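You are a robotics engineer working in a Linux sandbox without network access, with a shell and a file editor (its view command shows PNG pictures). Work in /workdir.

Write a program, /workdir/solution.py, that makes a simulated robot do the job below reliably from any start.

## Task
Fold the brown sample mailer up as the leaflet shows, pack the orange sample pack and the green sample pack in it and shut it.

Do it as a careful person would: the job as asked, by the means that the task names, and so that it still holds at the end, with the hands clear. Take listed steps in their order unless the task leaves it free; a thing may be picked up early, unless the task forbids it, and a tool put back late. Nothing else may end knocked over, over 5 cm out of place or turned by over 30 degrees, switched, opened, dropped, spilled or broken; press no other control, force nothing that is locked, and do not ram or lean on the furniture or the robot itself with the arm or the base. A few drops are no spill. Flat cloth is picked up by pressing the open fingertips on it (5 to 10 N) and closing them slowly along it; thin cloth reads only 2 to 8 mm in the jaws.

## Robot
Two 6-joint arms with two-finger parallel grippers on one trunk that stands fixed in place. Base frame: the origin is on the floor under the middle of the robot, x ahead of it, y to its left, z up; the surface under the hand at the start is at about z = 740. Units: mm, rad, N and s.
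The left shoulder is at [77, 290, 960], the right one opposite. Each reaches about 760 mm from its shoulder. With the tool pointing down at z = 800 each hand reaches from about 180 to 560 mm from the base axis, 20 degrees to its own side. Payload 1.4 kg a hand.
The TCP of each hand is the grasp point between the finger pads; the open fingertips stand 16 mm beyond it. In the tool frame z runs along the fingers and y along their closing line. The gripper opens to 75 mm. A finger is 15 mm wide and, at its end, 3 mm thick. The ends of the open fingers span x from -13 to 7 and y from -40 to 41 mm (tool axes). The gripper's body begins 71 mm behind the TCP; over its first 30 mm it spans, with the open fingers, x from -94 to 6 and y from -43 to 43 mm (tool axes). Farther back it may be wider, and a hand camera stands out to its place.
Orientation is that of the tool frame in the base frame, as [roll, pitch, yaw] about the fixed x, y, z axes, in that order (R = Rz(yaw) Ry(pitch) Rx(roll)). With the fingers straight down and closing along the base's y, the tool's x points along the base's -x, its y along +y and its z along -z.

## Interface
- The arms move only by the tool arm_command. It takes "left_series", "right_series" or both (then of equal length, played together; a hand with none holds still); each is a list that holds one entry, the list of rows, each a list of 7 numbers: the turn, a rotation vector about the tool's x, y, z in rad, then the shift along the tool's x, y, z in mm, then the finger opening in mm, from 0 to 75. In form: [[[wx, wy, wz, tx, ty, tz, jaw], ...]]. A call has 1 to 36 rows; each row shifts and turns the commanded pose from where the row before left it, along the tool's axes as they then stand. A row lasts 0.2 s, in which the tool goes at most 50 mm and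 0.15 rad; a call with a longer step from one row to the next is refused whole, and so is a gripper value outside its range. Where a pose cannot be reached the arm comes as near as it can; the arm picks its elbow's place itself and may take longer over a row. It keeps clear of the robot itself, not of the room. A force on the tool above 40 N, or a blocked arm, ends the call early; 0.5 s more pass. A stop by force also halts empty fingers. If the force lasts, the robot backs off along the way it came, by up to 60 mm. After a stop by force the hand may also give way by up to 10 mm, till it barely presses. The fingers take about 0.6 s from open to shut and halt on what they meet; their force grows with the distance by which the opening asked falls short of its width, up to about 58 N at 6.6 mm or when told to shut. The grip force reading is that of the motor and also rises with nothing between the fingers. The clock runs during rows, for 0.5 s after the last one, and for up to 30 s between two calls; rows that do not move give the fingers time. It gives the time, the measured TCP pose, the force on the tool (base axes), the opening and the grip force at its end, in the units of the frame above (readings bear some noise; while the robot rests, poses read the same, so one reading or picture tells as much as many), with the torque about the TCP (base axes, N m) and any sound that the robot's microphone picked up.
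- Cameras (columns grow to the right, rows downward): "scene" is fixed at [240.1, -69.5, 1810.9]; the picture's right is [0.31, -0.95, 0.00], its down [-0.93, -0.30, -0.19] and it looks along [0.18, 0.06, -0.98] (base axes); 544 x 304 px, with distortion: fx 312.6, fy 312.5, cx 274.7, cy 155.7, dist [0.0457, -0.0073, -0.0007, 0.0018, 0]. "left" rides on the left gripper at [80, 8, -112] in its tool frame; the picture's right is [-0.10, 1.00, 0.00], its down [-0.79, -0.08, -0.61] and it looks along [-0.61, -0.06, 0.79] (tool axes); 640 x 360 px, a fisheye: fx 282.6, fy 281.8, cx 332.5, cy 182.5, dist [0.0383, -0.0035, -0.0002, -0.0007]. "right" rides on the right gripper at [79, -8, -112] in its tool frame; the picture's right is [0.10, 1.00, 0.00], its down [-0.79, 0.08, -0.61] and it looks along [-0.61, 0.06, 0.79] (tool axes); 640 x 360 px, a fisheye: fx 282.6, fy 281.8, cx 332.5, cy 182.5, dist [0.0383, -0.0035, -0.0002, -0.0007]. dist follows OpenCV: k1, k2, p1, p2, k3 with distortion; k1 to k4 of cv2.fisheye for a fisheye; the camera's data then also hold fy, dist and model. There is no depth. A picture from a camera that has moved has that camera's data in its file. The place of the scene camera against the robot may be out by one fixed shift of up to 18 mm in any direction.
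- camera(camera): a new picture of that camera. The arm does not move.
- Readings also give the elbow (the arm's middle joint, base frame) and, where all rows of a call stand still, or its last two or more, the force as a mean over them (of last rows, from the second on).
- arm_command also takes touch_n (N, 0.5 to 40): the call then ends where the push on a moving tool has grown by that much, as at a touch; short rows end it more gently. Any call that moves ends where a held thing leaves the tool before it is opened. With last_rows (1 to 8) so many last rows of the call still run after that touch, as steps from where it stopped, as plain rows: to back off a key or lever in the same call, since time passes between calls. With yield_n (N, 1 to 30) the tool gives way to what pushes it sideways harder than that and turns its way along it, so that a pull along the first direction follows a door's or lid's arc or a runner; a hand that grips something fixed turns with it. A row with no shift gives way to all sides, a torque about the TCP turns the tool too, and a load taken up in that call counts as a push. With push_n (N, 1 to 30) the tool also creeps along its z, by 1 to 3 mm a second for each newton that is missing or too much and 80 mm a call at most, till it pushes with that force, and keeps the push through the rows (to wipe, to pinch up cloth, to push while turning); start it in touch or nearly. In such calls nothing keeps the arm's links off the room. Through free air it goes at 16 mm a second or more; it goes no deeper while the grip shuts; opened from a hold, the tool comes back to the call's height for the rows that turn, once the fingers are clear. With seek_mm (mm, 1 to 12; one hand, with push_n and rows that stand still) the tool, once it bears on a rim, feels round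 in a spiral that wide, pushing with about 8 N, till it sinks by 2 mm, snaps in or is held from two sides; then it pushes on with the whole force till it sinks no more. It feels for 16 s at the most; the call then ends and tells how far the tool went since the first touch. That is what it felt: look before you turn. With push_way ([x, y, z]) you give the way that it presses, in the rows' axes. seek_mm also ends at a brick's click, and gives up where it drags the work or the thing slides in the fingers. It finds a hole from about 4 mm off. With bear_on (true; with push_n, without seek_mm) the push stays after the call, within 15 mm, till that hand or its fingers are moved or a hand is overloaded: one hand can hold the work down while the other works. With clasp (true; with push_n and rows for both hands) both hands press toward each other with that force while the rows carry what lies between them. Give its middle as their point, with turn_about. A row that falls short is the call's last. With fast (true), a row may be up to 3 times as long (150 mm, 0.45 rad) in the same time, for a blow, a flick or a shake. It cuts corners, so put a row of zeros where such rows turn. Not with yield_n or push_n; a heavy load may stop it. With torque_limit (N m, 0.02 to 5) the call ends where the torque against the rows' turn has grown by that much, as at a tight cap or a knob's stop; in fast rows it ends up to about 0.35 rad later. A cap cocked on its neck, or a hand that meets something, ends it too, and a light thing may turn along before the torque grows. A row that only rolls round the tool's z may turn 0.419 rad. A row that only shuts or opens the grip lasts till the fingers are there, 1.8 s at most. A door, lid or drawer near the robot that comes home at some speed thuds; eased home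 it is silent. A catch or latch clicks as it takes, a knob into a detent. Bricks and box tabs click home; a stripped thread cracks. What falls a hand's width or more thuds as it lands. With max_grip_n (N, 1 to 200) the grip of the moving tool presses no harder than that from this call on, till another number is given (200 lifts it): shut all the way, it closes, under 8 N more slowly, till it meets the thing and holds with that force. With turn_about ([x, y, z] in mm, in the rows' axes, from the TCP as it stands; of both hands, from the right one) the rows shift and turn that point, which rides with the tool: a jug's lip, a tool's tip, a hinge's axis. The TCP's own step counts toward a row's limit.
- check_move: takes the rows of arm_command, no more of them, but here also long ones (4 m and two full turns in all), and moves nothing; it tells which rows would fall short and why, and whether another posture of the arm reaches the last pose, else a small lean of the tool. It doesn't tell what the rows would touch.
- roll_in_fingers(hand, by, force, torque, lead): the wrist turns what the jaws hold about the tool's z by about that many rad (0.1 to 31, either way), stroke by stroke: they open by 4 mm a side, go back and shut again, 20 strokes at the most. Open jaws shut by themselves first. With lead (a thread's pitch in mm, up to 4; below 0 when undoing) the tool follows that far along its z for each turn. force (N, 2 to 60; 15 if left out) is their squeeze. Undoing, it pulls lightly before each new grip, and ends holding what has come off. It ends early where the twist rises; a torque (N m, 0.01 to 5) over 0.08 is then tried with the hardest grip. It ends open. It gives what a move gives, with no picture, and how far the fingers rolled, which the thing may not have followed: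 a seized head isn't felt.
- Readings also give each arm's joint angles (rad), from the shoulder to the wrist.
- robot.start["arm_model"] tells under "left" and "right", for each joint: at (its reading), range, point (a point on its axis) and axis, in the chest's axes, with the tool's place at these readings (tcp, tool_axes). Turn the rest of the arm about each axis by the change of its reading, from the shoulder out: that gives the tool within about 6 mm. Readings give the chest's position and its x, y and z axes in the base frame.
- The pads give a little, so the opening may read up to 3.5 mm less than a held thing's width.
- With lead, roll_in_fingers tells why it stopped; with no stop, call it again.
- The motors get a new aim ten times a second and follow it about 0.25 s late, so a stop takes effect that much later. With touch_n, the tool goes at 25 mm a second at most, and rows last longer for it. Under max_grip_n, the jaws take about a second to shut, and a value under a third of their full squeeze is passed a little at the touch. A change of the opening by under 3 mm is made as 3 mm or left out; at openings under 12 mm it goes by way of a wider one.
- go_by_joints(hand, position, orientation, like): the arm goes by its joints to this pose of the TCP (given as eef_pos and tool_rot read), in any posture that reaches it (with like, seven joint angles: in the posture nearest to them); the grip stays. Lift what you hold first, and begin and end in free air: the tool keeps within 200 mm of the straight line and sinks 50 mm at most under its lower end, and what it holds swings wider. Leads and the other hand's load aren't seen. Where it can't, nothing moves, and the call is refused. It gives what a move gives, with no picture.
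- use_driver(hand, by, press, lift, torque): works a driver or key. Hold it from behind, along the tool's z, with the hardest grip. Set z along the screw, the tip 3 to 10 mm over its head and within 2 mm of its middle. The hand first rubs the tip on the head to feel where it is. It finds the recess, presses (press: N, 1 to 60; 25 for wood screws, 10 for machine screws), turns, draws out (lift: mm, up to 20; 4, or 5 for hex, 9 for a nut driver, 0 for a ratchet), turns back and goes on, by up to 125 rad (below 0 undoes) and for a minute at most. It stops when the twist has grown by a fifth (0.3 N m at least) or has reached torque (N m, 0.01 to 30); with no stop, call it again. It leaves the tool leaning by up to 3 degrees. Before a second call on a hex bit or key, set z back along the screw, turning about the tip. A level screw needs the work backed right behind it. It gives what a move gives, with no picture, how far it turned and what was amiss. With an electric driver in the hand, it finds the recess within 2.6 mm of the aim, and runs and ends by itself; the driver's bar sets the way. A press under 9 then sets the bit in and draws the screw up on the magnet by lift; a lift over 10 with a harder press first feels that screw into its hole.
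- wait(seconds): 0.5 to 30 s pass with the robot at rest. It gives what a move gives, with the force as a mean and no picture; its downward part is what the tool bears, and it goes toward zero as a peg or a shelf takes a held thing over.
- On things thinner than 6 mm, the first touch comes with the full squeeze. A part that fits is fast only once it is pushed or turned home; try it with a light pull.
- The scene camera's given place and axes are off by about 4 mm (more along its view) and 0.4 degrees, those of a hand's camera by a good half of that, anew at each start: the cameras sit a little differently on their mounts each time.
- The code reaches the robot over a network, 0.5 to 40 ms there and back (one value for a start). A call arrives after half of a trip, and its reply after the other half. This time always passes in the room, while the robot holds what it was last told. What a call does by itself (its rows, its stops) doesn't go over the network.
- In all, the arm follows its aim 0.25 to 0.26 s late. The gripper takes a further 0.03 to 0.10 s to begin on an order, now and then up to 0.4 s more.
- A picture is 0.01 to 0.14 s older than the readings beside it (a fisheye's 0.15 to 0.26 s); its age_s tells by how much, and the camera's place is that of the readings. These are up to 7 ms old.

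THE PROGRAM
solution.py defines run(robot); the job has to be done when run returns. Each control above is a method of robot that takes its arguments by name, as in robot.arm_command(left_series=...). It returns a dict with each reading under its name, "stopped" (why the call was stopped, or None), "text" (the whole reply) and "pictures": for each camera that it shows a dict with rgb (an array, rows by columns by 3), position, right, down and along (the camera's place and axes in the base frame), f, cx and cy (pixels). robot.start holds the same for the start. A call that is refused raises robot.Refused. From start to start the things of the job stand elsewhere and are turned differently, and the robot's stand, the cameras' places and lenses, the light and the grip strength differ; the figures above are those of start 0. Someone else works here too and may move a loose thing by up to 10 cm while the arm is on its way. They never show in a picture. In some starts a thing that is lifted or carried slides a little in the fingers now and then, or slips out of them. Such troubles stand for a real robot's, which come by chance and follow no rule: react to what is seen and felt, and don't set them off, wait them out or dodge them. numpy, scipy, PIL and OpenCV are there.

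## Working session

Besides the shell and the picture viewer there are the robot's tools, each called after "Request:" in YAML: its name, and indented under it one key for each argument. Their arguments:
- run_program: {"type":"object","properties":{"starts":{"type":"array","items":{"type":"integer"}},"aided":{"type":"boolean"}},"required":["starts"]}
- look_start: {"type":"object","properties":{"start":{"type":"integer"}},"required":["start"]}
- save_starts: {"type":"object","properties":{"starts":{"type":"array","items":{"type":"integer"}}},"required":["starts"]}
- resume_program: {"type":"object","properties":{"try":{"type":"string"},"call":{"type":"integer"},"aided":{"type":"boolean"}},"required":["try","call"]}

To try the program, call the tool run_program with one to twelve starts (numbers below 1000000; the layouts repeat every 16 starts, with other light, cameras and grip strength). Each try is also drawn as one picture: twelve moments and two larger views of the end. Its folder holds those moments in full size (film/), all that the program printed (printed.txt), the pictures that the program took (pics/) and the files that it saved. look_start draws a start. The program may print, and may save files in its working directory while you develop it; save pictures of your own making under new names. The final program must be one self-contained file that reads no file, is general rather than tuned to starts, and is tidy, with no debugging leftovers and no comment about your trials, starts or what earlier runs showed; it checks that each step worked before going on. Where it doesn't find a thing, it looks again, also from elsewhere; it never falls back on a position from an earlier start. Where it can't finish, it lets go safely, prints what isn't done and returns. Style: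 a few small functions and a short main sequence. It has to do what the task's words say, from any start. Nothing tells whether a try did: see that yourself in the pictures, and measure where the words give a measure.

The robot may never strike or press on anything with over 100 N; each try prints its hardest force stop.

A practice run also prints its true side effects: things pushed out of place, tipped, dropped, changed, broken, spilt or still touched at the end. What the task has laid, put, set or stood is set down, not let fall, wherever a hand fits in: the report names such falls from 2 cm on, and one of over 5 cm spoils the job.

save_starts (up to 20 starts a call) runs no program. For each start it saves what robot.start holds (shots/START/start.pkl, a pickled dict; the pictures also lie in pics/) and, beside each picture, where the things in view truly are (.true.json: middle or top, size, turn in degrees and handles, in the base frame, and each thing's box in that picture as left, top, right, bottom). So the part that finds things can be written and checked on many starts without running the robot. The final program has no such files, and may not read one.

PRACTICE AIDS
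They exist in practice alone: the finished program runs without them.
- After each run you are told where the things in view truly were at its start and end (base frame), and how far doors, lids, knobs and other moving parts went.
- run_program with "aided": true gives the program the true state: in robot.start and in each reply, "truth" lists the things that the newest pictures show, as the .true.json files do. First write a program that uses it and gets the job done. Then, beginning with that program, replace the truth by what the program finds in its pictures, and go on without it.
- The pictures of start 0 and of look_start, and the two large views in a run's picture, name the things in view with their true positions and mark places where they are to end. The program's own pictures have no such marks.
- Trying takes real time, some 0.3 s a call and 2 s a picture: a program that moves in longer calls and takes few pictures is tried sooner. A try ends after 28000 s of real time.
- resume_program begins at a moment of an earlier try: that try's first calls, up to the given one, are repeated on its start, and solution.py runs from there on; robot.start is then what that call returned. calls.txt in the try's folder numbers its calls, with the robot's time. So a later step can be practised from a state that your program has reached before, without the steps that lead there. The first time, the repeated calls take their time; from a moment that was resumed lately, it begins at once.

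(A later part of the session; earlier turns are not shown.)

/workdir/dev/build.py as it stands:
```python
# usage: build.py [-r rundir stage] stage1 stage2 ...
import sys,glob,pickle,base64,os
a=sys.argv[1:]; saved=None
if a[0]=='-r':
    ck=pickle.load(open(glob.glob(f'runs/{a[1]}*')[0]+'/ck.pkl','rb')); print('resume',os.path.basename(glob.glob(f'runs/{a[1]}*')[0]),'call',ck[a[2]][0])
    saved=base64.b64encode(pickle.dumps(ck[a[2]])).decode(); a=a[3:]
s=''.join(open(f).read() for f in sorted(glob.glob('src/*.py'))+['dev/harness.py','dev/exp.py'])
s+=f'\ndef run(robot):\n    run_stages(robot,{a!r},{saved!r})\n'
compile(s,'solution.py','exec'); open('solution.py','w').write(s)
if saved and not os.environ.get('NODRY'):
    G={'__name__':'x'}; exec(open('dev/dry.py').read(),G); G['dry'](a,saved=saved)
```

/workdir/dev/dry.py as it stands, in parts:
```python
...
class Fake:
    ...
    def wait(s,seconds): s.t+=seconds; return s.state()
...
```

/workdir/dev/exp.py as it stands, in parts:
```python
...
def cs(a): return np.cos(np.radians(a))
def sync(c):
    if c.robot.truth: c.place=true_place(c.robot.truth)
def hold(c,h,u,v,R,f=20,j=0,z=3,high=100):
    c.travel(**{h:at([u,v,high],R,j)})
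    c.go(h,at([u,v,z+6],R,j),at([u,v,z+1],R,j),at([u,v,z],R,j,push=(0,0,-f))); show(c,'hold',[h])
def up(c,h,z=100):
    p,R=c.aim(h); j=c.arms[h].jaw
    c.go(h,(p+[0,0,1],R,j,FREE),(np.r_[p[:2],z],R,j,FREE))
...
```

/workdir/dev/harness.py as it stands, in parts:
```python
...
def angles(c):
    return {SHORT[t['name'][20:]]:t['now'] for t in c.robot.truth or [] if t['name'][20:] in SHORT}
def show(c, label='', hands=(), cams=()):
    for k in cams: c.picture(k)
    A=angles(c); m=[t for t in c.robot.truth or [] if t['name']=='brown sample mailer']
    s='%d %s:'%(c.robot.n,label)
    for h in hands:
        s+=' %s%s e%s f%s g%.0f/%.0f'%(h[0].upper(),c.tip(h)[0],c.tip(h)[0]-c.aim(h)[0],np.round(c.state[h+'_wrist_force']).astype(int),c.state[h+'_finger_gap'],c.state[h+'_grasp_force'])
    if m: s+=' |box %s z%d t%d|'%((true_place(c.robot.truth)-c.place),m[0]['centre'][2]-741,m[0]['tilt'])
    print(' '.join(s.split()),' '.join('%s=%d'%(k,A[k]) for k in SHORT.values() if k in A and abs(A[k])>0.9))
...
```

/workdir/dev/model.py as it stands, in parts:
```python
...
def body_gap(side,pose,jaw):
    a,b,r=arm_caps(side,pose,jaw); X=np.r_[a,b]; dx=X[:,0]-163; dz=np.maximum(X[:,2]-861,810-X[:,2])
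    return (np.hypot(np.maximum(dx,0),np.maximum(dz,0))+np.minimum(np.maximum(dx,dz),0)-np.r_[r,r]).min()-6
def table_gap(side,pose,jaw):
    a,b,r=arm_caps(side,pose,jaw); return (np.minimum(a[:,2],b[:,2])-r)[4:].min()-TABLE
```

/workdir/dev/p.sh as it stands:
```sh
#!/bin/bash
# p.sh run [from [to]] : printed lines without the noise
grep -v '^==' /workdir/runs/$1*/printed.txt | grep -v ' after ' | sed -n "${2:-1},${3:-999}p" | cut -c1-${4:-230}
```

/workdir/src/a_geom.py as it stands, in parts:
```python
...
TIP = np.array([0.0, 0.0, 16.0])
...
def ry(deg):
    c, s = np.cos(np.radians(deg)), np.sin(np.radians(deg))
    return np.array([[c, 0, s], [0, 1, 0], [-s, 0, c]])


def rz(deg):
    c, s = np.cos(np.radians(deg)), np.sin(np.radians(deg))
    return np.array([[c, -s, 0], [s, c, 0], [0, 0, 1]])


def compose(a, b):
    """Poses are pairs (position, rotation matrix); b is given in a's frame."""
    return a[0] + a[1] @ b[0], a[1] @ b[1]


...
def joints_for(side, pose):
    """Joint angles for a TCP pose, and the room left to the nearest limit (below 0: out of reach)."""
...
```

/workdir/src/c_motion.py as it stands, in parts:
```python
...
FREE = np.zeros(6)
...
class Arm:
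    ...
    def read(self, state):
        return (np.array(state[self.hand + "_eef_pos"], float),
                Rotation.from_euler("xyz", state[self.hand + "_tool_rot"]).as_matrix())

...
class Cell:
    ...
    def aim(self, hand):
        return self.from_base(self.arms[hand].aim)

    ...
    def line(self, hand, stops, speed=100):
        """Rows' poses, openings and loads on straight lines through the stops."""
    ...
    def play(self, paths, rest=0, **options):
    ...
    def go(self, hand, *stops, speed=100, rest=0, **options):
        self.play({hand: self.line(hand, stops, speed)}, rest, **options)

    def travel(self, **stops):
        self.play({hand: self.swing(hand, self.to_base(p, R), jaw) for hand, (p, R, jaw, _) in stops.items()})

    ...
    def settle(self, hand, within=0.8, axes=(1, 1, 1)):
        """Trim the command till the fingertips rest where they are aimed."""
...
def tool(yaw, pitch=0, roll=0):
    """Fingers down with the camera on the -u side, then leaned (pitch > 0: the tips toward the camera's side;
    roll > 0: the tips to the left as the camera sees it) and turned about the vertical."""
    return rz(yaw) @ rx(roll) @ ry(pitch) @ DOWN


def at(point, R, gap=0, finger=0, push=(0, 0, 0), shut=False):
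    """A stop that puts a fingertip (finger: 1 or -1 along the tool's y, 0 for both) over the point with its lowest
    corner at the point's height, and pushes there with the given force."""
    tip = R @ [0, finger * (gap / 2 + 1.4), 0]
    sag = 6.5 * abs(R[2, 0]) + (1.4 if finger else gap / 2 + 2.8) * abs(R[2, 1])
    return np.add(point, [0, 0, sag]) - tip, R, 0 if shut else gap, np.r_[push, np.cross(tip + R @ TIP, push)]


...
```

Request:
run_program:
  starts: [14,10,31]
  aided: true

```text
start 14: the program ran to its end; ended at 79 s after 49 calls; force stops 1, the hardest at 58 N; side effects: sample mailer is still touched; picture: runs/056_start14/film.png
truly, at the start (base frame, mm): brown sample mailer middle [376.0, -46.0, 741.0], turned -94.0 degrees; orange sample pack middle [389.0, 332.0, 749.0], turned -132.0 degrees; brown sample mailer inside top [380.0, -47.0, 743.0], turned -94.0 degrees; green sample pack middle [453.0, -280.0, 749.0], turned -113.0 degrees; brown sample mailer left front ear middle [294.0, 83.0, 741.0], turned to -0.0 degrees (shut 90.0, open 0.0); brown sample mailer front wall middle [283.0, -39.0, 741.0], turned to 0.0 degrees (shut 90.0, open 0.0); brown sample mailer left outer wall middle [386.0, 83.0, 741.0], turned to 0.0 degrees (shut 90.0, open 0.0); brown sample mailer left wall top middle [389.0, 118.0, 741.0], turned to 0.0 degrees (shut 90.0, open 0.0); brown sample mailer left inner wall middle [391.0, 152.0, 741.0], turned to 0.0 degrees (shut 90.0, open 0.0); brown sample mailer left back ear middle [477.0, 69.0, 741.0], turned to 0.0 degrees (shut 90.0, open 0.0); brown sample mailer right inner wall middle [361.0, -245.0, 741.0], turned to 0.0 degrees (shut 90.0, open 0.0); brown sample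 mailer right front ear middle [275.0, -161.0, 741.0], turned to -0.0 degrees (shut 90.0, open 0.0); brown sample mailer back wall middle [469.0, -54.0, 741.0], turned to -0.0 degrees (shut 90.0, open 0.0); brown sample mailer right wall top middle [363.0, -211.0, 741.0], turned to 0.0 degrees (shut 90.0, open 0.0); brown sample mailer right outer wall middle [366.0, -176.0, 741.0], turned to 0.0 degrees (shut 90.0, open 0.0); brown sample mailer left lid wing middle [569.0, 50.0, 741.0], turned to 0.0 degrees (shut 90.0, open 0.0)
truly, at the end (base frame, mm): brown sample mailer middle [375.0, -46.0, 741.0], turned -94.0 degrees; orange sample pack middle [389.0, 332.0, 749.0], turned -132.0 degrees; brown sample mailer inside top [379.0, -46.0, 743.0], turned -94.0 degrees; green sample pack middle [453.0, -280.0, 749.0], turned -113.0 degrees; brown sample mailer front wall middle [284.0, -39.0, 751.0], turned to 18.6 degrees (shut 90.0, open 0.0); brown sample mailer left outer wall middle [385.0, 84.0, 742.0], turned to 0.1 degrees (shut 90.0, open 0.0); brown sample mailer right front ear middle [276.0, -161.0, 751.0], turned to 0.0 degrees (shut 90.0, open 0.0); brown sample mailer back wall middle [468.0, -53.0, 742.0], turned to 0.0 degrees (shut 90.0, open 0.0); brown sample mailer left back ear middle [476.0, 69.0, 742.0], turned to 0.0 degrees (shut 90.0, open 0.0); brown sample mailer left wall top middle [388.0, 118.0, 742.0], turned to 0.0 degrees (shut 90.0, open 0.0); brown sample mailer left front ear middle [295.0, 83.0, 751.0], turned to 0.0 degrees (shut 90.0, open 0.0); brown sample mailer left inner wall middle [390.0, 153.0, 742.0], turned to 0.0 degrees (shut 90.0, open 0.0); brown sample mailer right outer wall middle [365.0, -176.0, 742.0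], turned to 0.0 degrees (shut 90.0, open 0.0); brown sample mailer left lid wing middle [568.0, 50.0, 742.0], turned to 0.0 degrees (shut 90.0, open 0.0); brown sample mailer lid middle [559.0, -60.0, 742.0], turned to -0.0 degrees (shut 90.0, open 0.0); brown sample mailer right wall top middle [362.0, -210.0, 742.0], turned to -0.0 degrees (shut 90.0, open 0.0)
truly, parts that move: brown sample mailer left front ear turns from 90 (shut) to 0 (open) degrees: -0 at the start, -0 to -0 on the way, 0 at the end; brown sample mailer front wall turns from 90 (shut) to 0 (open) degrees: 0 at the start, 0 to 46.3 on the way, 18.6 at the end; brown sample mailer left outer wall turns from 90 (shut) to 0 (open) degrees: 0 at the start, 0 to 0.1 on the way, 0.1 at the end; brown sample mailer left wall top turns from 90 (shut) to 0 (open) degrees: 0 at the start, 0 to 0 on the way, 0 at the end; brown sample mailer left inner wall turns from 90 (shut) to 0 (open) degrees: 0 at the start, 0 to 0 on the way, 0 at the end; brown sample mailer left back ear turns from 90 (shut) to 0 (open) degrees: 0 at the start, 0 to 0 on the way, 0 at the end; brown sample mailer right inner wall turns from 90 (shut) to 0 (open) degrees: 0 at the start, 0 to 0 on the way, -0 at the end; brown sample mailer right front ear turns from 90 (shut) to 0 (open) degrees: -0 at the start, -0 to -0 on the way, 0 at the end
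== begin call 0 t 0.0
left 269; left 216; left 244; left 235; left 256; left 218; right 279; right 222; right 261; right 218; right 249; right 226; 
29 after begin: |box [-0.1 0.2 -0.3] z0 t0| 
== front0 call 29 t 43.7
39 shut: R[-95.7 26.8 -5.1] e[-8.6 -8.2 -7.7] f[-1 0 30] g66/13 |box [-0.3 -0. -0. ] z1 t0| 
41 rolled: R[-78. 30.7 19.5] e[ 4.1 -4.3 -8.7] f[ 1 -1 26] g59/12 |box [-0.3 -0. -0. ] z1 t0| F=46
44 up: R[-94.7 35.5 72.1] e[-2. 0.5 -1.5] f[ 3 3 -1] g75/0 |box [-0.8 0.2 -0.4] z1 t0| F=18
45 after front0: |box [-0.8 0.2 -0.4] z1 t0| F=18
== front_hard call 45 t 70.1
48 hold: L[12.7 50.8 -4.9] e[-12.3 5.8 -11.7] f[-2 3 29] g0/43 |box [0. 0. 0.] z0 t0| F=18
  [call 49 stopped: stopped in row 3 (right hand): the force on the tool passed it]
Traceback (most recent call last):
  File "solution.py", line 565, in run_stages
    eval(name if '(' in name else name+'(c)')
    ~~~~^^^^^^^^^^^^^^^^^^^^^^^^^^^^^^^^^^^^^
  File "<string>", line 1, in <module>
  File "solution.py", line 712, in front_hard
    c.go(h,at([-131,v,2],R)); a0=10
    ~~~~^^^^^^^^^^^^^^^^^^^^
  File "solution.py", line 420, in go
    self.play({hand: self.line(hand, stops, speed)}, rest, **options)
    ~~~~~~~~~^^^^^^^^^^^^^^^^^^^^^^^^^^^^^^^^^^^^^^^^^^^^^^^^^^^^^^^^
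  File "solution.py", line 415, in play
    raise Failed("a move was stopped: " + stop)
<run_path>.Failed: a move was stopped: stopped in row 3 (right hand): the force on the tool passed its limit at 58 N (the readings are from after the stop); the commanded pose is now the measured one

start 10: the program ran to its end; ended at 64 s after 39 calls; force stops 0; side effects: sample mailer is still touched; sample mailer front is still touched; picture: runs/056_start10/film.png
truly, at the start (base frame, mm): brown sample mailer middle [390.0, 101.0, 741.0], turned -78.0 degrees; orange sample pack middle [412.0, 478.0, 749.0], turned 130.0 degrees; brown sample mailer inside top [394.0, 102.0, 743.0], turned -78.0 degrees; green sample pack middle [466.0, -183.0, 749.0], turned 16.0 degrees; brown sample mailer right front ear middle [327.0, -39.0, 741.0], turned to -0.0 degrees (shut 90.0, open 0.0); brown sample mailer left outer wall middle [362.0, 228.0, 741.0], turned to 0.0 degrees (shut 90.0, open 0.0); brown sample mailer left wall top middle [355.0, 262.0, 741.0], turned to 0.0 degrees (shut 90.0, open 0.0); brown sample mailer left front ear middle [275.0, 200.0, 741.0], turned to -0.0 degrees (shut 90.0, open 0.0); brown sample mailer left inner wall middle [347.0, 295.0, 741.0], turned to 0.0 degrees (shut 90.0, open 0.0); brown sample mailer front wall middle [300.0, 81.0, 741.0], turned to 0.0 degrees (shut 90.0, open 0.0); brown sample mailer right outer wall middle [419.0, -26.0, 741.0], turned to 0.0 degrees (shut 90.0, open 0.0); brown sample mailer right wall top middle [426.0, -60.0, 741.0], turned to 0.0 degrees (shut 90.0, open 0.0); brown sample mailer left back ear middle [454.0, 240.0, 741.0], turned to 0.0 degrees (shut 90.0, open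 0.0); brown sample mailer right inner wall middle [433.0, -94.0, 741.0], turned to 0.0 degrees (shut 90.0, open 0.0); brown sample mailer back wall middle [481.0, 121.0, 741.0], turned to -0.0 degrees (shut 90.0, open 0.0); brown sample mailer right back ear middle [506.0, 1.0, 741.0], turned to 0.0 degrees (shut 90.0, open 0.0)
truly, at the end (base frame, mm): brown sample mailer middle [391.0, 101.0, 742.0], turned -78.0 degrees; orange sample pack middle [412.0, 478.0, 749.0], turned 130.0 degrees; brown sample mailer inside top [395.0, 102.0, 743.0], turned -78.0 degrees; green sample pack middle [466.0, -183.0, 749.0], turned 16.0 degrees; brown sample mailer front wall middle [300.0, 81.0, 742.0], turned to 0.0 degrees (shut 90.0, open 0.0); brown sample mailer left front ear middle [275.0, 200.0, 742.0], turned to 0.0 degrees (shut 90.0, open 0.0); brown sample mailer left outer wall middle [363.0, 228.0, 742.0], turned to 0.0 degrees (shut 90.0, open 0.0); brown sample mailer right front ear middle [328.0, -39.0, 742.0], turned to 0.0 degrees (shut 90.0, open 0.0); brown sample mailer left wall top middle [355.0, 262.0, 742.0], turned to -0.0 degrees (shut 90.0, open 0.0); brown sample mailer right outer wall middle [419.0, -26.0, 742.0], turned to 0.0 degrees (shut 90.0, open 0.0); brown sample mailer back wall middle [482.0, 121.0, 742.0], turned to -0.0 degrees (shut 90.0, open 0.0); brown sample mailer left inner wall middle [348.0, 295.0, 742.0], turned to -0.0 degrees (shut 90.0, open 0.0); brown sample mailer left back ear middle [454.0, 240.0, 742.0], turned to 0.0 degrees (shut 90.0, open 0.0); brown sample mailer right wall top middle [426.0, -60.0, 742.0], turned to -0.0 degrees (shut 90.0, open 0.0); brown sample mailer right back ear middle [507.0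, 1.0, 742.0], turned to 0.0 degrees (shut 90.0, open 0.0); brown sample mailer right inner wall middle [434.0, -94.0, 742.0], turned to -0.0 degrees (shut 90.0, open 0.0)
truly, parts that move: brown sample mailer right front ear turns from 90 (shut) to 0 (open) degrees: -0 at the start, -0 to -0 on the way, 0 at the end; brown sample mailer left outer wall turns from 90 (shut) to 0 (open) degrees: 0 at the start, 0 to 0 on the way, 0 at the end; brown sample mailer left wall top turns from 90 (shut) to 0 (open) degrees: 0 at the start, 0 to 0 on the way, -0 at the end; brown sample mailer left front ear turns from 90 (shut) to 0 (open) degrees: -0 at the start, -0 to -0 on the way, 0 at the end; brown sample mailer left inner wall turns from 90 (shut) to 0 (open) degrees: 0 at the start, 0 to 0 on the way, -0 at the end; brown sample mailer front wall turns from 90 (shut) to 0 (open) degrees: 0 at the start, 0 to 0 on the way, 0 at the end; brown sample mailer right outer wall turns from 90 (shut) to 0 (open) degrees: 0 at the start, 0 to 0 on the way, 0 at the end; brown sample mailer right wall top turns from 90 (shut) to 0 (open) degrees: 0 at the start, 0 to 0 on the way, -0 at the end
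== begin call 0 t 0.0
left 253; left 203; left 251; left 238; left 219; left 214; right 281; right 244; right 243; right 361; right 244; right 220; 
29 after begin: |box [0.2 0.2 0.5] z0 t0| 
== front0 call 29 t 45.4
39 shut: R[-97.9 30.8 -7.5] e[-10.8 -4.2 -10.2] f[ 0 0 27] g74/11 |box [ 0.5 0. -0.1] z1 t0| 
LIMIT right [ 50.  87.  14.  91.  50. -51.] -8.1 [-87.  35.  24.]

    ~~~~^^^^^^^^^^^^^^^^^^^^^^^^^^^^^^^^^^^^^
  File "<string>", line 1, in <module>
  File "solution.py", line 627, in front0
    def front0(c): pinch(c,'right',(-61.5,35),180,62.5,90,-14,45,12,25)
                   ~~~~~^^^^^^^^^^^^^^^^^^^^^^^^^^^^^^^^^^^^^^^^^^^^^^^
  File "solution.py", line 594, in pinch
    c.go(h,*[at(o-d*(1.5+4*max(0,1-r/30))+3*Z,T(r),L+3-r/8,-s,-f*Z,True) for r in np.linspace(0,top,7)],speed=40); show(c,'rolled',[h],[h])
    ~~~~^^^^^^^^^^^^^^^^^^^^^^^^^^^^^^^^^^^^^^^^^^^^^^^^^^^^^^^^^^^^^^^^^^^^^^^^^^^^^^^^^^^^^^^^^^^^^^^^^^^^^^^^^
  File "solution.py", line 420, in go
    self.play({hand: self.line(hand, stops, speed)}, rest, **options)
    ~~~~~~~~~^^^^^^^^^^^^^^^^^^^^^^^^^^^^^^^^^^^^^^^^^^^^^^^^^^^^^^^^
  File "solution.py", line 401, in play
    raise Failed("the %s hand does not reach there" % hand)
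<run_path>.Failed: the right hand does not reach there

start 31: the program ran to its end; ended at 72 s after 44 calls; force stops 0; side effects: none; picture: runs/056_start31/film.png
truly, at the start (base frame, mm): brown sample mailer middle [391.0, 93.0, 741.0], turned -108.0 degrees; orange sample pack middle [458.0, 483.0, 749.0], turned 11.0 degrees; brown sample mailer inside top [394.0, 92.0, 743.0], turned -108.0 degrees; green sample pack middle [363.0, -279.0, 749.0], turned 155.0 degrees; brown sample mailer left front ear middle [340.0, 238.0, 741.0], turned to -0.0 degrees (shut 90.0, open 0.0); brown sample mailer left outer wall middle [430.0, 217.0, 741.0], turned to 0.0 degrees (shut 90.0, open 0.0); brown sample mailer front wall middle [302.0, 121.0, 741.0], turned to 0.0 degrees (shut 90.0, open 0.0); brown sample mailer left wall top middle [440.0, 251.0, 741.0], turned to 0.0 degrees (shut 90.0, open 0.0); brown sample mailer right front ear middle [266.0, 4.0, 741.0], turned to -0.0 degrees (shut 90.0, open 0.0); brown sample mailer left inner wall middle [451.0, 283.0, 741.0], turned to 0.0 degrees (shut 90.0, open 0.0); brown sample mailer right wall top middle [341.0, -64.0, 741.0], turned to 0.0 degrees (shut 90.0, open 0.0); brown sample mailer right inner wall middle [331.0, -96.0, 741.0], turned to 0.0 degrees (shut 90.0, open 0.0); brown sample mailer right outer wall middle [352.0, -31.0, 741.0], turned to 0.0 degrees (shut 90.0, open 0.0); brown sample mailer left back ear middle [515.0, 183.0, 741.0], turned to 0.0 degrees (shut 90.0, open 0.0); brown sample mailer right back ear middle [441.0, -51.0, 741.0], turned to 0.0 degrees (shut 90.0, open 0.0); brown sample mailer back wall middle [480.0, 65.0, 741.0], turned to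 -0.0 degrees (shut 90.0, open 0.0)
truly, at the end (base frame, mm): brown sample mailer middle [387.0, 96.0, 742.0], turned -107.0 degrees; orange sample pack middle [458.0, 483.0, 749.0], turned 11.0 degrees; brown sample mailer inside top [391.0, 95.0, 743.0], turned -107.0 degrees; green sample pack middle [363.0, -279.0, 749.0], turned 155.0 degrees; brown sample mailer front wall middle [301.0, 123.0, 753.0], turned to 22.0 degrees (shut 90.0, open 0.0); brown sample mailer left front ear middle [338.0, 239.0, 753.0], turned to 0.0 degrees (shut 90.0, open 0.0); brown sample mailer left outer wall middle [426.0, 220.0, 742.0], turned to 0.0 degrees (shut 90.0, open 0.0); brown sample mailer right front ear middle [266.0, 5.0, 753.0], turned to 0.0 degrees (shut 90.0, open 0.0); brown sample mailer left wall top middle [436.0, 254.0, 742.0], turned to 0.0 degrees (shut 90.0, open 0.0); brown sample mailer right outer wall middle [349.0, -28.0, 742.0], turned to 0.0 degrees (shut 90.0, open 0.0); brown sample mailer back wall middle [477.0, 69.0, 742.0], turned to -0.0 degrees (shut 90.0, open 0.0); brown sample mailer left inner wall middle [446.0, 286.0, 742.0], turned to -0.0 degrees (shut 90.0, open 0.0); brown sample mailer left back ear middle [511.0, 186.0, 742.0], turned to 0.0 degrees (shut 90.0, open 0.0); brown sample mailer right wall top middle [339.0, -62.0, 742.0], turned to -0.0 degrees (shut 90.0, open 0.0); brown sample mailer right back ear middle [439.0, -48.0, 742.0], turned to 0.0 degrees (shut 90.0, open 0.0); brown sample mailer right inner wall middle [329.0, -94.0, 742.0], turned to -0.0 degrees (shut 90.0, open 0.0)
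truly, parts that move: brown sample mailer left front ear turns from 90 (shut) to 0 (open) degrees: -0 at the start, -0 to -0 on the way, 0 at the end; brown sample mailer left outer wall turns from 90 (shut) to 0 (open) degrees: 0 at the start, 0 to 0 on the way, 0 at the end; brown sample mailer front wall turns from 90 (shut) to 0 (open) degrees: 0 at the start, 0 to 49.5 on the way, 22 at the end; brown sample mailer left wall top turns from 90 (shut) to 0 (open) degrees: 0 at the start, 0 to 0 on the way, 0 at the end; brown sample mailer right front ear turns from 90 (shut) to 0 (open) degrees: -0 at the start, -0 to -0 on the way, 0 at the end; brown sample mailer left inner wall turns from 90 (shut) to 0 (open) degrees: 0 at the start, 0 to 0 on the way, -0 at the end; brown sample mailer right wall top turns from 90 (shut) to 0 (open) degrees: 0 at the start, 0 to 0 on the way, -0 at the end; brown sample mailer right inner wall turns from 90 (shut) to 0 (open) degrees: 0 at the start, 0 to 0 on the way, -0 at the end
== begin call 0 t 0.0
left 237; left 265; left 249; left 217; left 206; left 219; right 243; right 271; right 265; right 223; right 243; right 217; 
29 after begin: |box [ 0.3 -0. -0.8] z0 t0| 
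== front0 call 29 t 44.8
38 shut: R[-93.8 29.1 -8.4] e[ -6.7 -5.9 -11.1] f[ 0 -1 28] g71/13 |box [-1.5 0.8 0.5] z1 t0| 
40 rolled: R[-80.7 31.8 18.6] e[ 1.5 -3.2 -9.7] f[ 4 0 29] g62/15 |box [-0.2 0.2 0.6] z0 t0| F=49
43 up: R[-93.9 37.4 75. ] e[-1.1 2.4 1.3] f[-3 -7 -1] g75/0 |box [-3.5 3. 1.1] z1 t0| F=22
44 after front0: |box [-3.5 3. 1.1] z1 t0| F=22
== front_hard call 44 t 72.2
LIMIT left [  -8.   36.   81.   79.   58. -121.] -2.6 [ -0. 200. 134.]
Traceback (most recent call last):
  File "solution.py", line 565, in run_stages
    eval(name if '(' in name else name+'(c)')
    ~~~~^^^^^^^^^^^^^^^^^^^^^^^^^^^^^^^^^^^^^
  File "<string>", line 1, in <module>
  File "solution.py", line 707, in front_hard
    c.travel(right=at([-135,v,50],R),left=at([0,200,130],tool(-90,-35)))
    ~~~~~~~~^^^^^^^^^^^^^^^^^^^^^^^^^^^^^^^^^^^^^^^^^^^^^^^^^^^^^^^^^^^^
  File "solution.py", line 423, in travel
    self.play({hand: self.swing(hand, self.to_base(p, R), jaw) for hand, (p, R, jaw, _) in stops.items()})
    ~~~~~~~~~^^^^^^^^^^^^^^^^^^^^^^^^^^^^^^^^^^^^^^^^^^^^^^^^^^^^^^^^^^^^^^^^^^^^^^^^^^^^^^^^^^^^^^^^^^^^^
  File "solution.py", line 401, in play
    raise Failed("the %s hand does not reach there" % hand)
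<run_path>.Failed: the left hand does not reach there
```

```bash
cd /workdir && dev/p.sh 046 1 30 170; python3 -c "
import pickle,glob
for r in ('045','046'):
  print({k:v[0] for k,v in pickle.load(open(glob.glob(f'runs/{r}*')[0]+'/ck.pkl','rb')).items()})"
```

```text
44 shut: L[-16.6 198.2 -4.2] e[-6.6 8.1 -6.1] f[ 2 -1 29] g73/6 |box [0. 0.6 0.1] z1 t0| 
46 rolled: L[-15.2 185.8 18.7] e[-5.2 -0.4 -7.8] f[ 1 -3 27] g61/12 |box [2.8 0.3 1.2] z1 t0| Lt=2 Li=41
49 up: L[ -7.9 198.3 70.9] e[ 2.1 3.9 -2.2] f[ 0 1 -2] g75/0 |box [ 2.8 -0.7 1.2] z1 t0| Li=13
59 shut: R[ -13.4 -199.4 -2. ] e[-3.4 -9.3 -3.9] f[ 0 0 27] g71/14 |box [ 1. -2. -0.4] z1 t0| Li=13
61 rolled: R[ -11.3 -187.9 21.3] e[-1.3 -1.7 -5.1] f[-1 2 24] g62/8 |box [ 1. -1.5 -0.6] z1 t0| Rt=6 Ri=36
64 up: R[ -9.1 -196.7 72.9] e[ 0.9 -2.3 -0.1] f[ 0 1 -1] g75/0 |box [ 2.2 3. -1.1] z1 t0| Li=13 Ri=13
75 shut: R[-95.9 28.9 -6.8] e[-8.8 -6.1 -9.5] f[ 2 1 28] g68/8 |box [-1. 0.5 0.1] z1 t0| Li=13 Ri=13
77 rolled: R[-81. 32.7 20. ] e[ 1.2 -2.3 -8.3] f[ 2 -1 28] g59/16 |box [0. 0. 0.] z1 t0| Li=13 Ri=13 F=47
80 up: R[-93.7 35.3 73.5] e[-0.9 0.3 -0.2] f[ 3 5 -1] g75/0 |box [-0.2 0.2 -0. ] z1 t0| Li=13 Ri=13 F=20
82 seesaw: R[-73.7 -25. 8. ] e[ -5.7 -10. -6. ] f[-3 -3 26] g74/0 |box [-2. -0.5 0.5] z12 t10| Li=13 Ri=13 F=10
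85 under: L[195.8 122.3 5. ] e[-4.2 0.3 -2.8] f[ 6 1 -3] g0/43 |box [-2. -0.5 0.5] z12 t10| Ri=13 F=10
87 deep: L[196.3 74.3 52.6] e[-1.7 2.3 -5.5] f[-4 2 3] g0/43 |box [-3.8 -2.2 -0.5] z23 t21| Ri=13 F=20 Lw=3
89 held: R[-67.1 -24.5 13. ] e[-1. -9.5 -7.7] f[ 0 -2 29] g74/0 |box [ 1.5 -3.2 -0.9] z0 t0| F=13 B=24 lid=7 Lw=34
91 50: L[157.4 74. 105.9] e[ 2.7 2. -8.2] f[ 6 1 -6] g0/42 |box [ 1.5 -3.2 -0.9] z0 t0| F=13 B=50 lid=7 Lw=31
93 80: L[ 98.7 74.8 139.6] e[12. 2.8 -6.2] f[10 0 -4] g0/44 |box [ 0.5 -2.8 -0.4] z0 t0| F=13 B=77 lid=5 Lw=24
95 out: L[194.6 71.4 63.2] e[ 1.6 -0.6 -1.1] f[-5 3 2] g0/43 |box [ 0.5 -2.8 -0.4] z0 t0| F=13 B=38 lid=1 Lw=18
99 hold: R[ -29. -164.9 -3.9] e[ -9. -7.9 -10.1] f[-2 -6 28] g0/41 |box [-0.4 -3.7 -0.4] z1 t0| Ri=13 F=13 B=37 lid=1 Lw=17
101 100: L[ 43. 73.7 143.2] e[ 6.7 1.7 -2.5] f[ 4 -1 -4] g0/43 |box [-6.5 2.9 2.7] z13 t5| Ro=2 Rt=3 Ri=13 B=96 RFe=1 RBe=-3 lid=5 Lw=16
103 130: L[-29.5 73.9 108.3] e[ 2.3 1.9 -5.7] f[1 1 1] g0/43 |box [-8.1 4.4 3. ] z1 t0| Rt=2 Ri=13 RFe=1 RBe=-1 lid=5 Lw=18
105 150: L[-62.1 73.8 71.1] e[ 2. 1.8 -4.4] f[ 2 -2 1] g0/43 |box [-11.1 5.4 4. ] z1 t0| Rt=2 Ri=13 RFe=1 LBe=-3 RBe=-4 lid=19 Lw=17
107 out: L[141.7 71.1 121.9] e[-3. -0.9 0.1] f[-4 0 2] g0/43 |box [-11.5 5.5 4.3] z1 t0| Rt=2 Ri=13 F=13 B=68 RFe=1 LBe=-1 lid=5 Lw=15
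113 hold: L[ 5.2 51. -3.1] e[-9.8 6. -9.8] f[-1 2 27] g0/43 |box [ 0.1 -0.1 -0.1] z0 t0| Li=13 F=13 B=67 RFe=1 LBe=-1 lid=5 Lw=15
115 over: R[-21.9 -25.4 36. ] e[ 2.6 -0.4 1.1] f[-7 -5 10] g0/40 |box [0.5 0. 0. ] z0 t0| Li=13 Rt=1 F=140 B=67 LFe=-9 RFe=-9 LBe=-1 Lw=15
117 out: R[-95.7 -26.5 54.3] e[ 2.9 -1.5 -1.7] f[ 2 2 -2] g0/41 |box [0.5 0. 0. ] z0 t0| Li=13 Rt=1 F=70 B=67 LBe=-1 lid=5 Lw=15
124 hold: R[-13.1 -45.1 2.3] e[ -5.1 -10.1 -7.9] f[ 0 1 27] g69/0 |box [0.5 0. 0. ] z0 t0| Li=13 Rt=1 F=70 B=67 LBe=-1 Lw=15
131 out: |box [0. 0. 0.] z0 t0| Li=13 Rt=1 F=64 B=60 LFe=72 LBe=68 Lw=14
137 hold: L[-15.1 41.4 1.4] e[-7.1 6.4 -8.9] f[-1 -3 28] g69/0 |box [0. 0. 0.] z0 t0| Li=13 Rt=1 Ri=13 F=64 B=60 LFe=72 LBe=68
144 out: |box [0. 0. 0.] z0 t0| Rt=1 Ri=13 F=65 B=55 LFe=71 RFe=70 LBe=68 RBe=69
150 up: R[ 0.6 -77.2 71.1] e[ 3.6 -0.1 1.8] f[ 0 -5 6] g0/43 |box [1.5 1.8 0.7] z0 t0| Ro=104 Rt=9 Ri=19 F=63 B=54 LFe=71 RFe=131 LBe=68 RBe=120
152 out: R[ -6.5 -183.4 68. ] e[-3.5 -1.9 -3.2] f[0 1 2] g0/43 |box [1.5 1.8 0.7] z0 t0| Li=13 Ro=49 Rt=1 Ri=15 F=61 B=53 LFe=71 RFe=71 LBe=68 RBe=69
{"finish(c,'right')": 198}
{'inner_pinches': 65, 'front0': 81, 'back1': 96, 'back2': 110, 'front1': 120, "ears(c,'left')": 133, "ears(c,'right')": 146, 'creases': 165}
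```

```bash
cd /workdir && cat dev/load.py dev/model.py; cat > /tmp/a.py <<'EOF'
exec(open('/workdir/dev/load.py').read()); exec(open('/workdir/dev/model.py').read())
sn=lambda a:np.sin(np.radians(a)); cs=lambda a:np.cos(np.radians(a))
def Q(st,s=1,pl=(380,0,0)):
    p,R,j,_=st; P=compose((np.array([pl[0],pl[1],740.]),rz(pl[2])),(p-R@TIP,R)); q,r=joints_for(s,P); return '%s r%d b%d t%d'%(q.round().astype(int),r,body_gap(s,P,j),table_gap(s,P,j))
if __name__=='__main__':
  for nm in ('tool(90,45)','ry(-15)@tool(90,45)','ry(-25)@tool(80,45)','ry(-15)@tool(70,45)'):
    print(nm); R=eval(nm)
    for a,r in((8,200),(45,200),(90,200),(125,200),(125,100)): print('  ',a,Q(at([61.5+r*cs(a),55,r*sn(a)],R)))
EOF
cp /tmp/a.py dev/Q.py; python3 dev/Q.py
```

```text
import glob,sys,json
for _f in sorted(glob.glob('/workdir/src/*.py'))+['/workdir/dev/harness.py']: exec(compile(open(_f).read(),_f,'exec'))
# ---- offline collision model
CAPS=[(0,1,[0,1,14],[-2,12,-58],4),(0,1,[-5,1,14],[-62,12,-56],4),(0,1,[0,14,-60],[-70,14,-62],10),
   (0,0,[-82,-32,-80],[-82,32,-80],12),(0,0,[-6,-32,-80],[-6,32,-80],12),(0,0,[-82,32,-80],[-6,32,-80],12),(0,0,[-82,-32,-80],[-6,-32,-80],12),
   (0,0,[-44,0,-100],[-44,0,-166],31),(0,0,[84,-8,-118],[84,8,-118],14),(0,0,[-20,0,-125],[80,0,-120],5),
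   (1,0,[5.7,-7,6.6],[7,1,-9],43.5),(1,0,[45,0,-6],[72,0,72.5],33),(1,0,[0,0,0],[77,0,0],33),(2,0,[31,0,60],[240,0,67],40)]
ISHAND=np.array([c[0]==0 for c in CAPS for _ in range(1+c[1])])
def arm_caps(side,pose,jaw):
    q=joints_for(side,pose)[0]; _,pts,_=chain(side,q)
    r3 = rz(-side * q[0]) @ ry(q[1]) @ ry(q[2] - 90); F=[pose,(pts[3],r3@ry(q[3])),(pts[2],r3)]
    a=[];b=[];r=[]
    for f,fin,p,q_,rad in CAPS:
        for s in ((1,-1) if fin else (1,)):
            off=np.array([0,s*jaw/2*fin,0]); a.append(F[f][0]+F[f][1]@(np.multiply(p,[1,s,1])+off)); b.append(F[f][0]+F[f][1]@(np.multiply(q_,[1,s,1])+off)); r.append(rad)
    return np.array(a),np.array(b),np.array(r)
def segd(p,q,r,s):
    d1=q-p;d2=s-r;w=p-r; a=(d1*d1).sum(-1)+1e-9;e=(d2*d2).sum(-1)+1e-9;f=(d2*w).sum(-1);c=(d1*w).sum(-1);b=(d1*d2).sum(-1)
    u=np.clip((b*f-c*e)/(a*e-b*b+1e-6),0,1); t=np.clip((b*u+f)/e,0,1); u=np.clip((b*t-c)/a,0,1)
    return norm(w+d1*u[...,None]-d2*t[...,None],axis=-1)
def arm_gap(pl,jl,pr,jr):
    a,b,r=arm_caps(1,pl,jl); c,d,_=arm_caps(-1,pr,jr)
    D=segd(a[:,None],b[:,None],c[None],d[None])-r[:,None]-r-8*(ISHAND[:,None]^ISHAND[None])
    return D.min()
def body_gap(side,pose,jaw):
    a,b,r=arm_caps(side,pose,jaw); X=np.r_[a,b]; dx=X[:,0]-163; dz=np.maximum(X[:,2]-861,810-X[:,2])
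    return (np.hypot(np.maximum(dx,0),np.maximum(dz,0))+np.minimum(np.maximum(dx,dz),0)-np.r_[r,r]).min()-6
def table_gap(side,pose,jaw):
    a,b,r=arm_caps(side,pose,jaw); return (np.minimum(a[:,2],b[:,2])-r)[4:].min()-TABLE
tool(90,45)
   8 [  8  92  14  66  46 102] r-39 b217 t28
   45 [  9  69  35  67  46 103] r8 b273 t141
   90 [ 13  26  97  45  46 107] r10 b245 t200
   125 [ 18   7 132  24  48 114] r3 b125 t164
   125 [ 15  30 123  12  47 110] r7 b171 t82
ry(-15)@tool(90,45)
   8 [  9  86  27  44  48 101] r3 b233 t22
   45 [ 10  54  66  37  48 103] r15 b298 t135
   90 [ 13  18 110  25  50 107] r10 b241 t194
   125 [ 19   0 142   7  53 114] r4 b121 t158
   125 [ 16  26 134  -9  51 110] r8 b145 t76
ry(-25)@tool(80,45)
   8 [ 9 92 14 51 49 87] r-5 b216 t25
   45 [10 56 60 40 49 89] r29 b296 t139
   90 [ 13  20 106  27  51  93] r25 b251 t197
   125 [ 19   1 139   9  53  99] r18 b136 t161
   125 [ 16  26 131  -6  52  96] r22 b156 t79
ry(-15)@tool(70,45)
   8 [ 9 90 14 72 48 75] r-73 b220 t33
   45 [10 78 14 83 48 76] r-27 b247 t147
   90 [13 33 83 56 49 80] r31 b276 t205
   125 [ 18  12 122  34  50  86] r31 b160 t169
   125 [ 15  34 113  24  49  83] r35 b183 t87
```

```bash
cd /workdir && cat > /tmp/b.py <<'EOF'
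__name__='x'; exec(open('/workdir/dev/Q.py').read())
for nm in ('tool(0,-4,-83)','tool(0,-8,-85)','tool(0,-8,-88)'):
    print(nm); R0=eval(nm)
    for a,rot in((4,5),(20,15),(45,35),(90,75),(132,115)):
        R=R0@rz(rot); r=145; p=np.array([61.5+r*cs(a),72,r*sn(a)])-R@[6.5,30,0]
        print('  ',a,Q((p,R,60,0)))
EOF
python3 /tmp/b.py
```

```text
tool(0,-4,-83)
   4 [ 5 87 45 -4 11 47] r9 b232 t-3
   20 [ 5 74 61 -8 12 38] r9 b255 t37
   45 [  6  55  86 -16  12  20] r10 b266 t77
   90 [  9  26 129 -37  15 -13] r12 b176 t78
   132 [ 14  33 161 -82  19 -46] r5 b31 t24
tool(0,-8,-85)
   4 [  5  85  57 -30  14  63] r11 b234 t-6
   20 [  5  73  71 -33  14  54] r11 b253 t34
   45 [  6  55  94 -38  15  35] r12 b257 t72
   90 [  9  28 135 -56  18  -1] r15 b152 t73
   132 [  15   41  163 -102   24  -37] r-13 b9 t19
tool(0,-8,-88)
   4 [  4  89  55 -45  13  76] r10 b226 t-10
   20 [  5  77  70 -48  13  66] r10 b246 t30
   45 [  5  58  94 -53  14  47] r11 b257 t66
   90 [  9  32 136 -71  17   8] r14 b141 t66
   132 [  15   49  162 -116   23  -30] r-27 b0 t12
```

```bash
cd /workdir && cat >> dev/exp.py <<'EOF'
def dwell(c,t=8): c.state=c.robot.wait(seconds=t)
def fork(a,jaw=26,v=70,r=140,B=None,lag=8):
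    R=tool(0,-4,-np.interp(a,[50,110],[82,68]))@rz(max(a-lag,3)); B=a if B is None else B
    p=np.array([61.5+63*cs(B)+(r-63)*cs(a),v,63*sn(B)+(r-63)*sn(a)])
    return p-R@[6.5,jaw/2,0],R,jaw,FREE
def back1(c):
    sync(c); h='right'; v=-15; T=lambda r:tool(90,-25,r)
    c.go(h,at([-106,v,30],T(-12),75,1),at([-106,v,12],T(-12),75,1,(0,0,-3)),at([-106,v,3],T(-12),75,1,(0,0,-12)),speed=50); show(c,'seesaw',[h])
    c.travel(left=fork(25,75,185)); c.go('left',fork(4.5,75,170),fork(4.5,75),speed=80); show(c,'under',['left'],['left'])
    c.go('left',fork(22),speed=60); show(c,'deep',['left'],['left'])
    c.go(h,at([-30,v,3],T(0),75,-1,(0,0,-18)),at([-30,v,3],T(22),75,-1,(0,0,-24)),speed=40); show(c,'held',[h],['left'])
    h='left'
    c.go(h,*[fork(a) for a in range(25,86,5)],speed=90); show(c,'top',[h],[h]); dwell(c,5)
    c.go(h,*[fork(a) for a in range(80,44,-5)],speed=150); show(c,'out',[h],[h])
def back2(c):
    h='right'; up(c,h,60); R=tool(88,-48); c.angles.update(back=48)
    hold(c,h,-22,-135,R,22,54,high=70); sync(c); h='left'
    for a0,a1 in ((45,100),(100,130)):
        c.go(h,*[fork(a) for a in range(a0,a1+1,5)],speed=90); show(c,a1,[h],[h]); c.angles.update(back=a1)
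    h='right'; p=c.aim(h)[0]; c.go(h,(p+[0,0,2],R,54,FREE),(p+[0,-50,70],R,54,FREE)); show(c,'free',[h],[h]); R=tool(90,-25,-5)
    P=lambda b,dz=0,f=0: at([61.5+50*cs(b)+1.5*sn(b),-15,3+50*sn(b)+dz],R,0,0,(0,0,-f))
    c.travel(right=at([50,-170,110],R)); c.go(h,P(125,50),P(128,8)); c.settle(h,1); show(c,'above',[h],[h])
    for b0,b1 in ((130,144),(144,156)):
        B=np.linspace(b0,b1,6); c.play({h:c.line(h,[P(b,0,np.interp(b,[132,142],[4,13])) for b in B]),'left':c.line('left',[fork(np.interp(b,[130,156],[130,112]),B=b) for b in B])},rest=2); show(c,b1,[h],[h])
    dwell(c); show(c,'dwelt',[h],[h])
    c.play({h:c.line(h,[P(140),P(120,10),P(115,60),at([70,-170,110],R)]),'left':c.line('left',[fork(112,B=140),fork(112,B=120)])})
    c.go('left',*[fork(a,40,B=a+15) for a in range(105,64,-10)],fork(65,40,190,B=80)); c.angles.update(back=90); show(c,'out',[],['left'])
EOF
python3 dev/build.py -r 046 front0 back1 back2
```

```text
resume 046_start15 call 81
under {rooml: 0, table: -2}
deep {rooml: 0}
top {rooml: 0}
100 {lfin:lid: -3, lfin:left wing: -4}
130 {lfin:lid: -2, lfin:tuck: 2, lfin:left wing: -3}
144 {lfin:lid: -3, rfin:back: -4, rfin:lid: -4}
156 {lfin:lid: -3, lfin:left wing: 2, rfin:back: -3, rfin:lid: -4, rbody:lid: -6}
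out {rooml: -17, lfin:lid: -2, lfin:tuck: -1, lfin:left wing: -1, rfin:back: -3, rfin:lid: -3}
time 59
```

```bash
cd /workdir && sed -i 's/R=tool(0,-4,-np.interp(a,\[50,110\],\[82,68\]))/R=tool(0,-9-(v-70)\/7+np.interp(a,[60,120],[0,6]),-np.interp(a,[50,110],[81,66]))/' dev/exp.py && python3 dev/build.py -r 046 front0 back1 back2
```

```text
resume 046_start15 call 81
under {table: -2}
100 {lfin:lid: -2, lfin:left wing: -4}
130 {lfin:lid: -2, lfin:tuck: 1, lfin:left wing: -1}
144 {lfin:lid: -3, rfin:back: -4, rfin:lid: -4}
156 {lfin:lid: -3, rfin:back: -3, rfin:lid: -4, rbody:lid: -6}
out {lfin:lid: -2, lfin:tuck: -1, lfin:left wing: 0, rfin:back: -3, rfin:lid: -3}
time 58
```

Request:
resume_program:
  try: "046_start15"
  call: 81
  aided: true

```text
start 15: the program ran to its end; ended at 205 s after 40 calls; force stops 0; side effects: none; picture: runs/057_start15/film.png
truly, at the start (base frame, mm): brown sample mailer middle [391.0, 93.0, 741.0], turned -108.0 degrees; orange sample pack middle [458.0, 483.0, 749.0], turned 11.0 degrees; brown sample mailer inside top [394.0, 92.0, 743.0], turned -108.0 degrees; green sample pack middle [363.0, -279.0, 749.0], turned 155.0 degrees; brown sample mailer right inner wall middle [331.0, -96.0, 741.0], turned to 0.0 degrees (shut 90.0, open 0.0); brown sample mailer right wall top middle [341.0, -64.0, 741.0], turned to 0.0 degrees (shut 90.0, open 0.0); brown sample mailer right outer wall middle [352.0, -31.0, 741.0], turned to 0.0 degrees (shut 90.0, open 0.0); brown sample mailer left front ear middle [340.0, 238.0, 741.0], turned to -0.0 degrees (shut 90.0, open 0.0); brown sample mailer right front ear middle [266.0, 4.0, 741.0], turned to -0.0 degrees (shut 90.0, open 0.0); brown sample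 mailer right back ear middle [441.0, -51.0, 741.0], turned to 0.0 degrees (shut 90.0, open 0.0); brown sample mailer left outer wall middle [430.0, 217.0, 741.0], turned to 0.0 degrees (shut 90.0, open 0.0); brown sample mailer front wall middle [302.0, 121.0, 741.0], turned to 0.0 degrees (shut 90.0, open 0.0); brown sample mailer left wall top middle [440.0, 251.0, 741.0], turned to 0.0 degrees (shut 90.0, open 0.0); brown sample mailer left inner wall middle [451.0, 283.0, 741.0], turned to 0.0 degrees (shut 90.0, open 0.0); brown sample mailer right lid wing middle [534.0, -68.0, 741.0], turned to 0.0 degrees (shut 90.0, open 0.0); brown sample mailer left back ear middle [515.0, 183.0, 741.0], turned to 0.0 degrees (shut 90.0, open 0.0)
truly, at the end (base frame, mm): brown sample mailer middle [272.0, 30.0, 742.0], turned -94.0 degrees; orange sample pack middle [458.0, 483.0, 749.0], turned 11.0 degrees; brown sample mailer inside top [276.0, 30.0, 743.0], turned -94.0 degrees; green sample pack middle [363.0, -279.0, 749.0], turned 155.0 degrees; brown sample mailer right lid wing middle [412.0, -89.0, 831.0], turned to -19.3 degrees (shut 90.0, open 0.0); brown sample mailer left lid wing middle [421.0, 130.0, 836.0], turned to 0.6 degrees (shut 90.0, open 0.0); brown sample mailer right back ear middle [345.0, -98.0, 764.0], turned to -1.2 degrees (shut 90.0, open 0.0); brown sample mailer tuck flap middle [470.0, 16.0, 902.0], turned to 0.5 degrees (shut 90.0, open 0.0); brown sample mailer lid middle [413.0, 20.0, 835.0], turned to 0.2 degrees (shut 90.0, open 0.0); brown sample mailer left back ear middle [361.0, 147.0, 764.0], turned to 0.0 degrees (shut 90.0, open 0.0); brown sample mailer right inner wall middle [258.0, -168.0, 750.0], turned to 13.4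 degrees (shut 90.0, open 0.0); brown sample mailer back wall middle [354.0, 24.0, 766.0], turned to 49.3 degrees (shut 90.0, open 0.0); brown sample mailer right wall top middle [260.0, -135.0, 742.0], turned to 0.3 degrees (shut 90.0, open 0.0); brown sample mailer right outer wall middle [263.0, -100.0, 742.0], turned to 0.5 degrees (shut 90.0, open 0.0); brown sample mailer left inner wall middle [285.0, 228.0, 748.0], turned to 13.3 degrees (shut 90.0, open 0.0); brown sample mailer left wall top middle [283.0, 194.0, 742.0], turned to -0.8 degrees (shut 90.0, open 0.0)
truly, parts that move: brown sample mailer right inner wall turns from 90 (shut) to 0 (open) degrees: 0 at the start, -0.3 to 36.6 on the way, 13.4 at the end; brown sample mailer right wall top turns from 90 (shut) to 0 (open) degrees: 0 at the start, -0.2 to 6.6 on the way, 0.3 at the end; brown sample mailer right outer wall turns from 90 (shut) to 0 (open) degrees: 0 at the start, -0.1 to 1.7 on the way, 0.5 at the end; brown sample mailer left front ear turns from 90 (shut) to 0 (open) degrees: -0 at the start, -0 to 0.1 on the way, 0.1 at the end; brown sample mailer right front ear turns from 90 (shut) to 0 (open) degrees: -0 at the start, -0 to 1.3 on the way, 1.2 at the end; brown sample mailer right back ear turns from 90 (shut) to 0 (open) degrees: 0 at the start, -1.2 to 0 on the way, -1.2 at the end; brown sample mailer left outer wall turns from 90 (shut) to 0 (open) degrees: 0 at the start, -0.1 to 0.8 on the way, 0.1 at the end; brown sample mailer front wall turns from 90 (shut) to 0 (open) degrees: 0 at the start, 0 to 47.5 on the way, 11.1 at the end
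== back1 call 81 t 137.8
82 seesaw: R[-73.8 -25.2 8.1] e[ -5.8 -10.2 -5.9] f[-2 -3 25] g74/0 |box [-2. -0.5 0.5] z12 t10| Li=13 Ri=13 F=10
85 under: L[211.9 67.7 55.6] e[6.3 2.9 7.2] f[-4 1 7] g75/0 |box [-2. -0.5 0.5] z12 t10| Ri=13 F=10
87 deep: L[194.3 68.5 65.6] e[-0.1 0.2 -0.9] f[ 8 -1 -3] g27/0 |box [-3.2 -0.2 0.6] z17 t16| Ri=13 F=15 Lw=1
89 held: R[-68.5 -24.2 14.3] e[-2.4 -9.2 -6.4] f[ 1 -2 28] g74/0 |box [-0.5 -0.8 0.3] z0 t0| F=11 B=19 lid=8 Lw=8
91 top: L[ 72.1 68.6 144.3] e[ 9.6 2.7 -3.6] f[ 8 -1 -3] g27/3 |box [-3. 0.8 1.8] z0 t0| F=11 B=76 lid=5 Lw=6
94 out: L[158.6 68.8 111.7] e[ 0.7 1.4 -1.4] f[-5 -1 2] g27/0 |box [-3. 0.8 1.8] z0 t0| F=11 B=46 lid=2 Lw=2
95 after back1: |box [-3. 0.8 1.8] z0 t0| F=11 B=46 lid=2 Lw=2
== back2 call 95 t 163.1
98 hold: R[ -25. -134.2 2. ] e[-3. 0.8 -5.9] f[ 0 0 20] g54/0 |box [-5. 0.1 2.3] z1 t0| Ri=13 F=11 B=45 lid=1 Lw=2
100 100: L[ 25.9 68.2 141.9] e[ 1.9 1.5 -1.2] f[ 4 1 -2] g27/0 |box [-0.3 0. 0.3] z3 t2| Ro=1 Ri=13 B=97 RFe=1 RBe=-1 lid=5 Lw=1
102 130: L[-36.3 72. 107.4] e[6.6 2.1 1.7] f[3 2 3] g27/1 |box [-5.5 1.7 2.2] z1 t0| Ri=13 RFe=1 RBe=-1 lid=6 Lw=1 Rw=-45
104 free: R[ -16.4 -180. 79.2] e[6.1 3.8 1.4] f[ 0 0 -1] g54/0 |box [-48.6 -2. 14.3] z0 t0| Ri=13 B=103 RFe=1 RBe=-1 lid=4 Lw=-1 Rw=-19
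111 above: R[ 30.9 -16. 53.1] e[-1. -1. -0.3] f[ 5 3 -1] g0/43 |box [-58.8 -4.3 12.3] z1 t0| Li=13 B=101 RBe=-1 lid=4 Lw=-1 Rw=-19
113 144: R[ 9. -30.9 23.5] e[-12.9 -15.9 -11.8] f[ 1 -1 3] g0/43 |box [-100.3 -10.7 6.2] z0 t0| Li=13 B=89 RBe=-1 lid=3 Rw=-19
115 156: R[ 8.1 -30.5 21.3] e[ -8.3 -15.5 -5. ] f[ 0 -3 12] g0/43 |box [-100.3 -10.7 6.2] z1 t0| Li=13 B=89 RBe=-1 lid=4 Lw=-1 Rw=-19
117 dwelt: R[ 8.6 -30.5 21.3] e[ -7.9 -15.5 -5. ] f[ 1 -2 12] g0/43 |box [-100.3 -10.4 6.1] z1 t0| Li=13 B=89 RBe=-1 lid=4 Lw=-1 Rw=-19
120 out: |box [-124.5 2.7 -0.8] z1 t0| Li=13 Ri=13 B=49 RBe=-1 Rw=-19
121 after back2: |box [-124.5 2.7 -0.8] z1 t0| Li=13 Ri=13 B=49 RBe=-1 Rw=-19
```

```bash
cd /workdir && sed -i 's/R=tool(88,-48); c.angles.update(back=48)/R=tool(88,-50); c.angles.update(back=48)/; s/hold(c,h,-22,-135,R,22,54,high=70)/sync(c); hold(c,h,-20,-153,R,22,58,high=70)/; s/(p+\[0,0,2\],R,54,FREE),(p+\[0,-50,70\],R,54,FREE)/(p+[0,0,2],R,58,FREE),(p+[0,-50,70],R,58,FREE)/; s/c.travel(right=at(\[50,-170,110\],R))/c.travel(right=at([50,-200,110],R))/' dev/exp.py && python3 dev/build.py -r 057 back1 back2
```

```text
resume 057_start15 call 95
100 {lfin:lid: -2, lfin:left wing: -4}
130 {lfin:lid: -2, lfin:tuck: 1, lfin:left wing: -1}
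144 {lfin:lid: -3, rfin:back: -4, rfin:lid: -4}
156 {lfin:lid: -3, rfin:back: -3, rfin:lid: -4, rbody:lid: -6}
out {lfin:lid: -2, lfin:tuck: -1, lfin:left wing: 0, rfin:back: -3, rfin:lid: -3}
time 36
```

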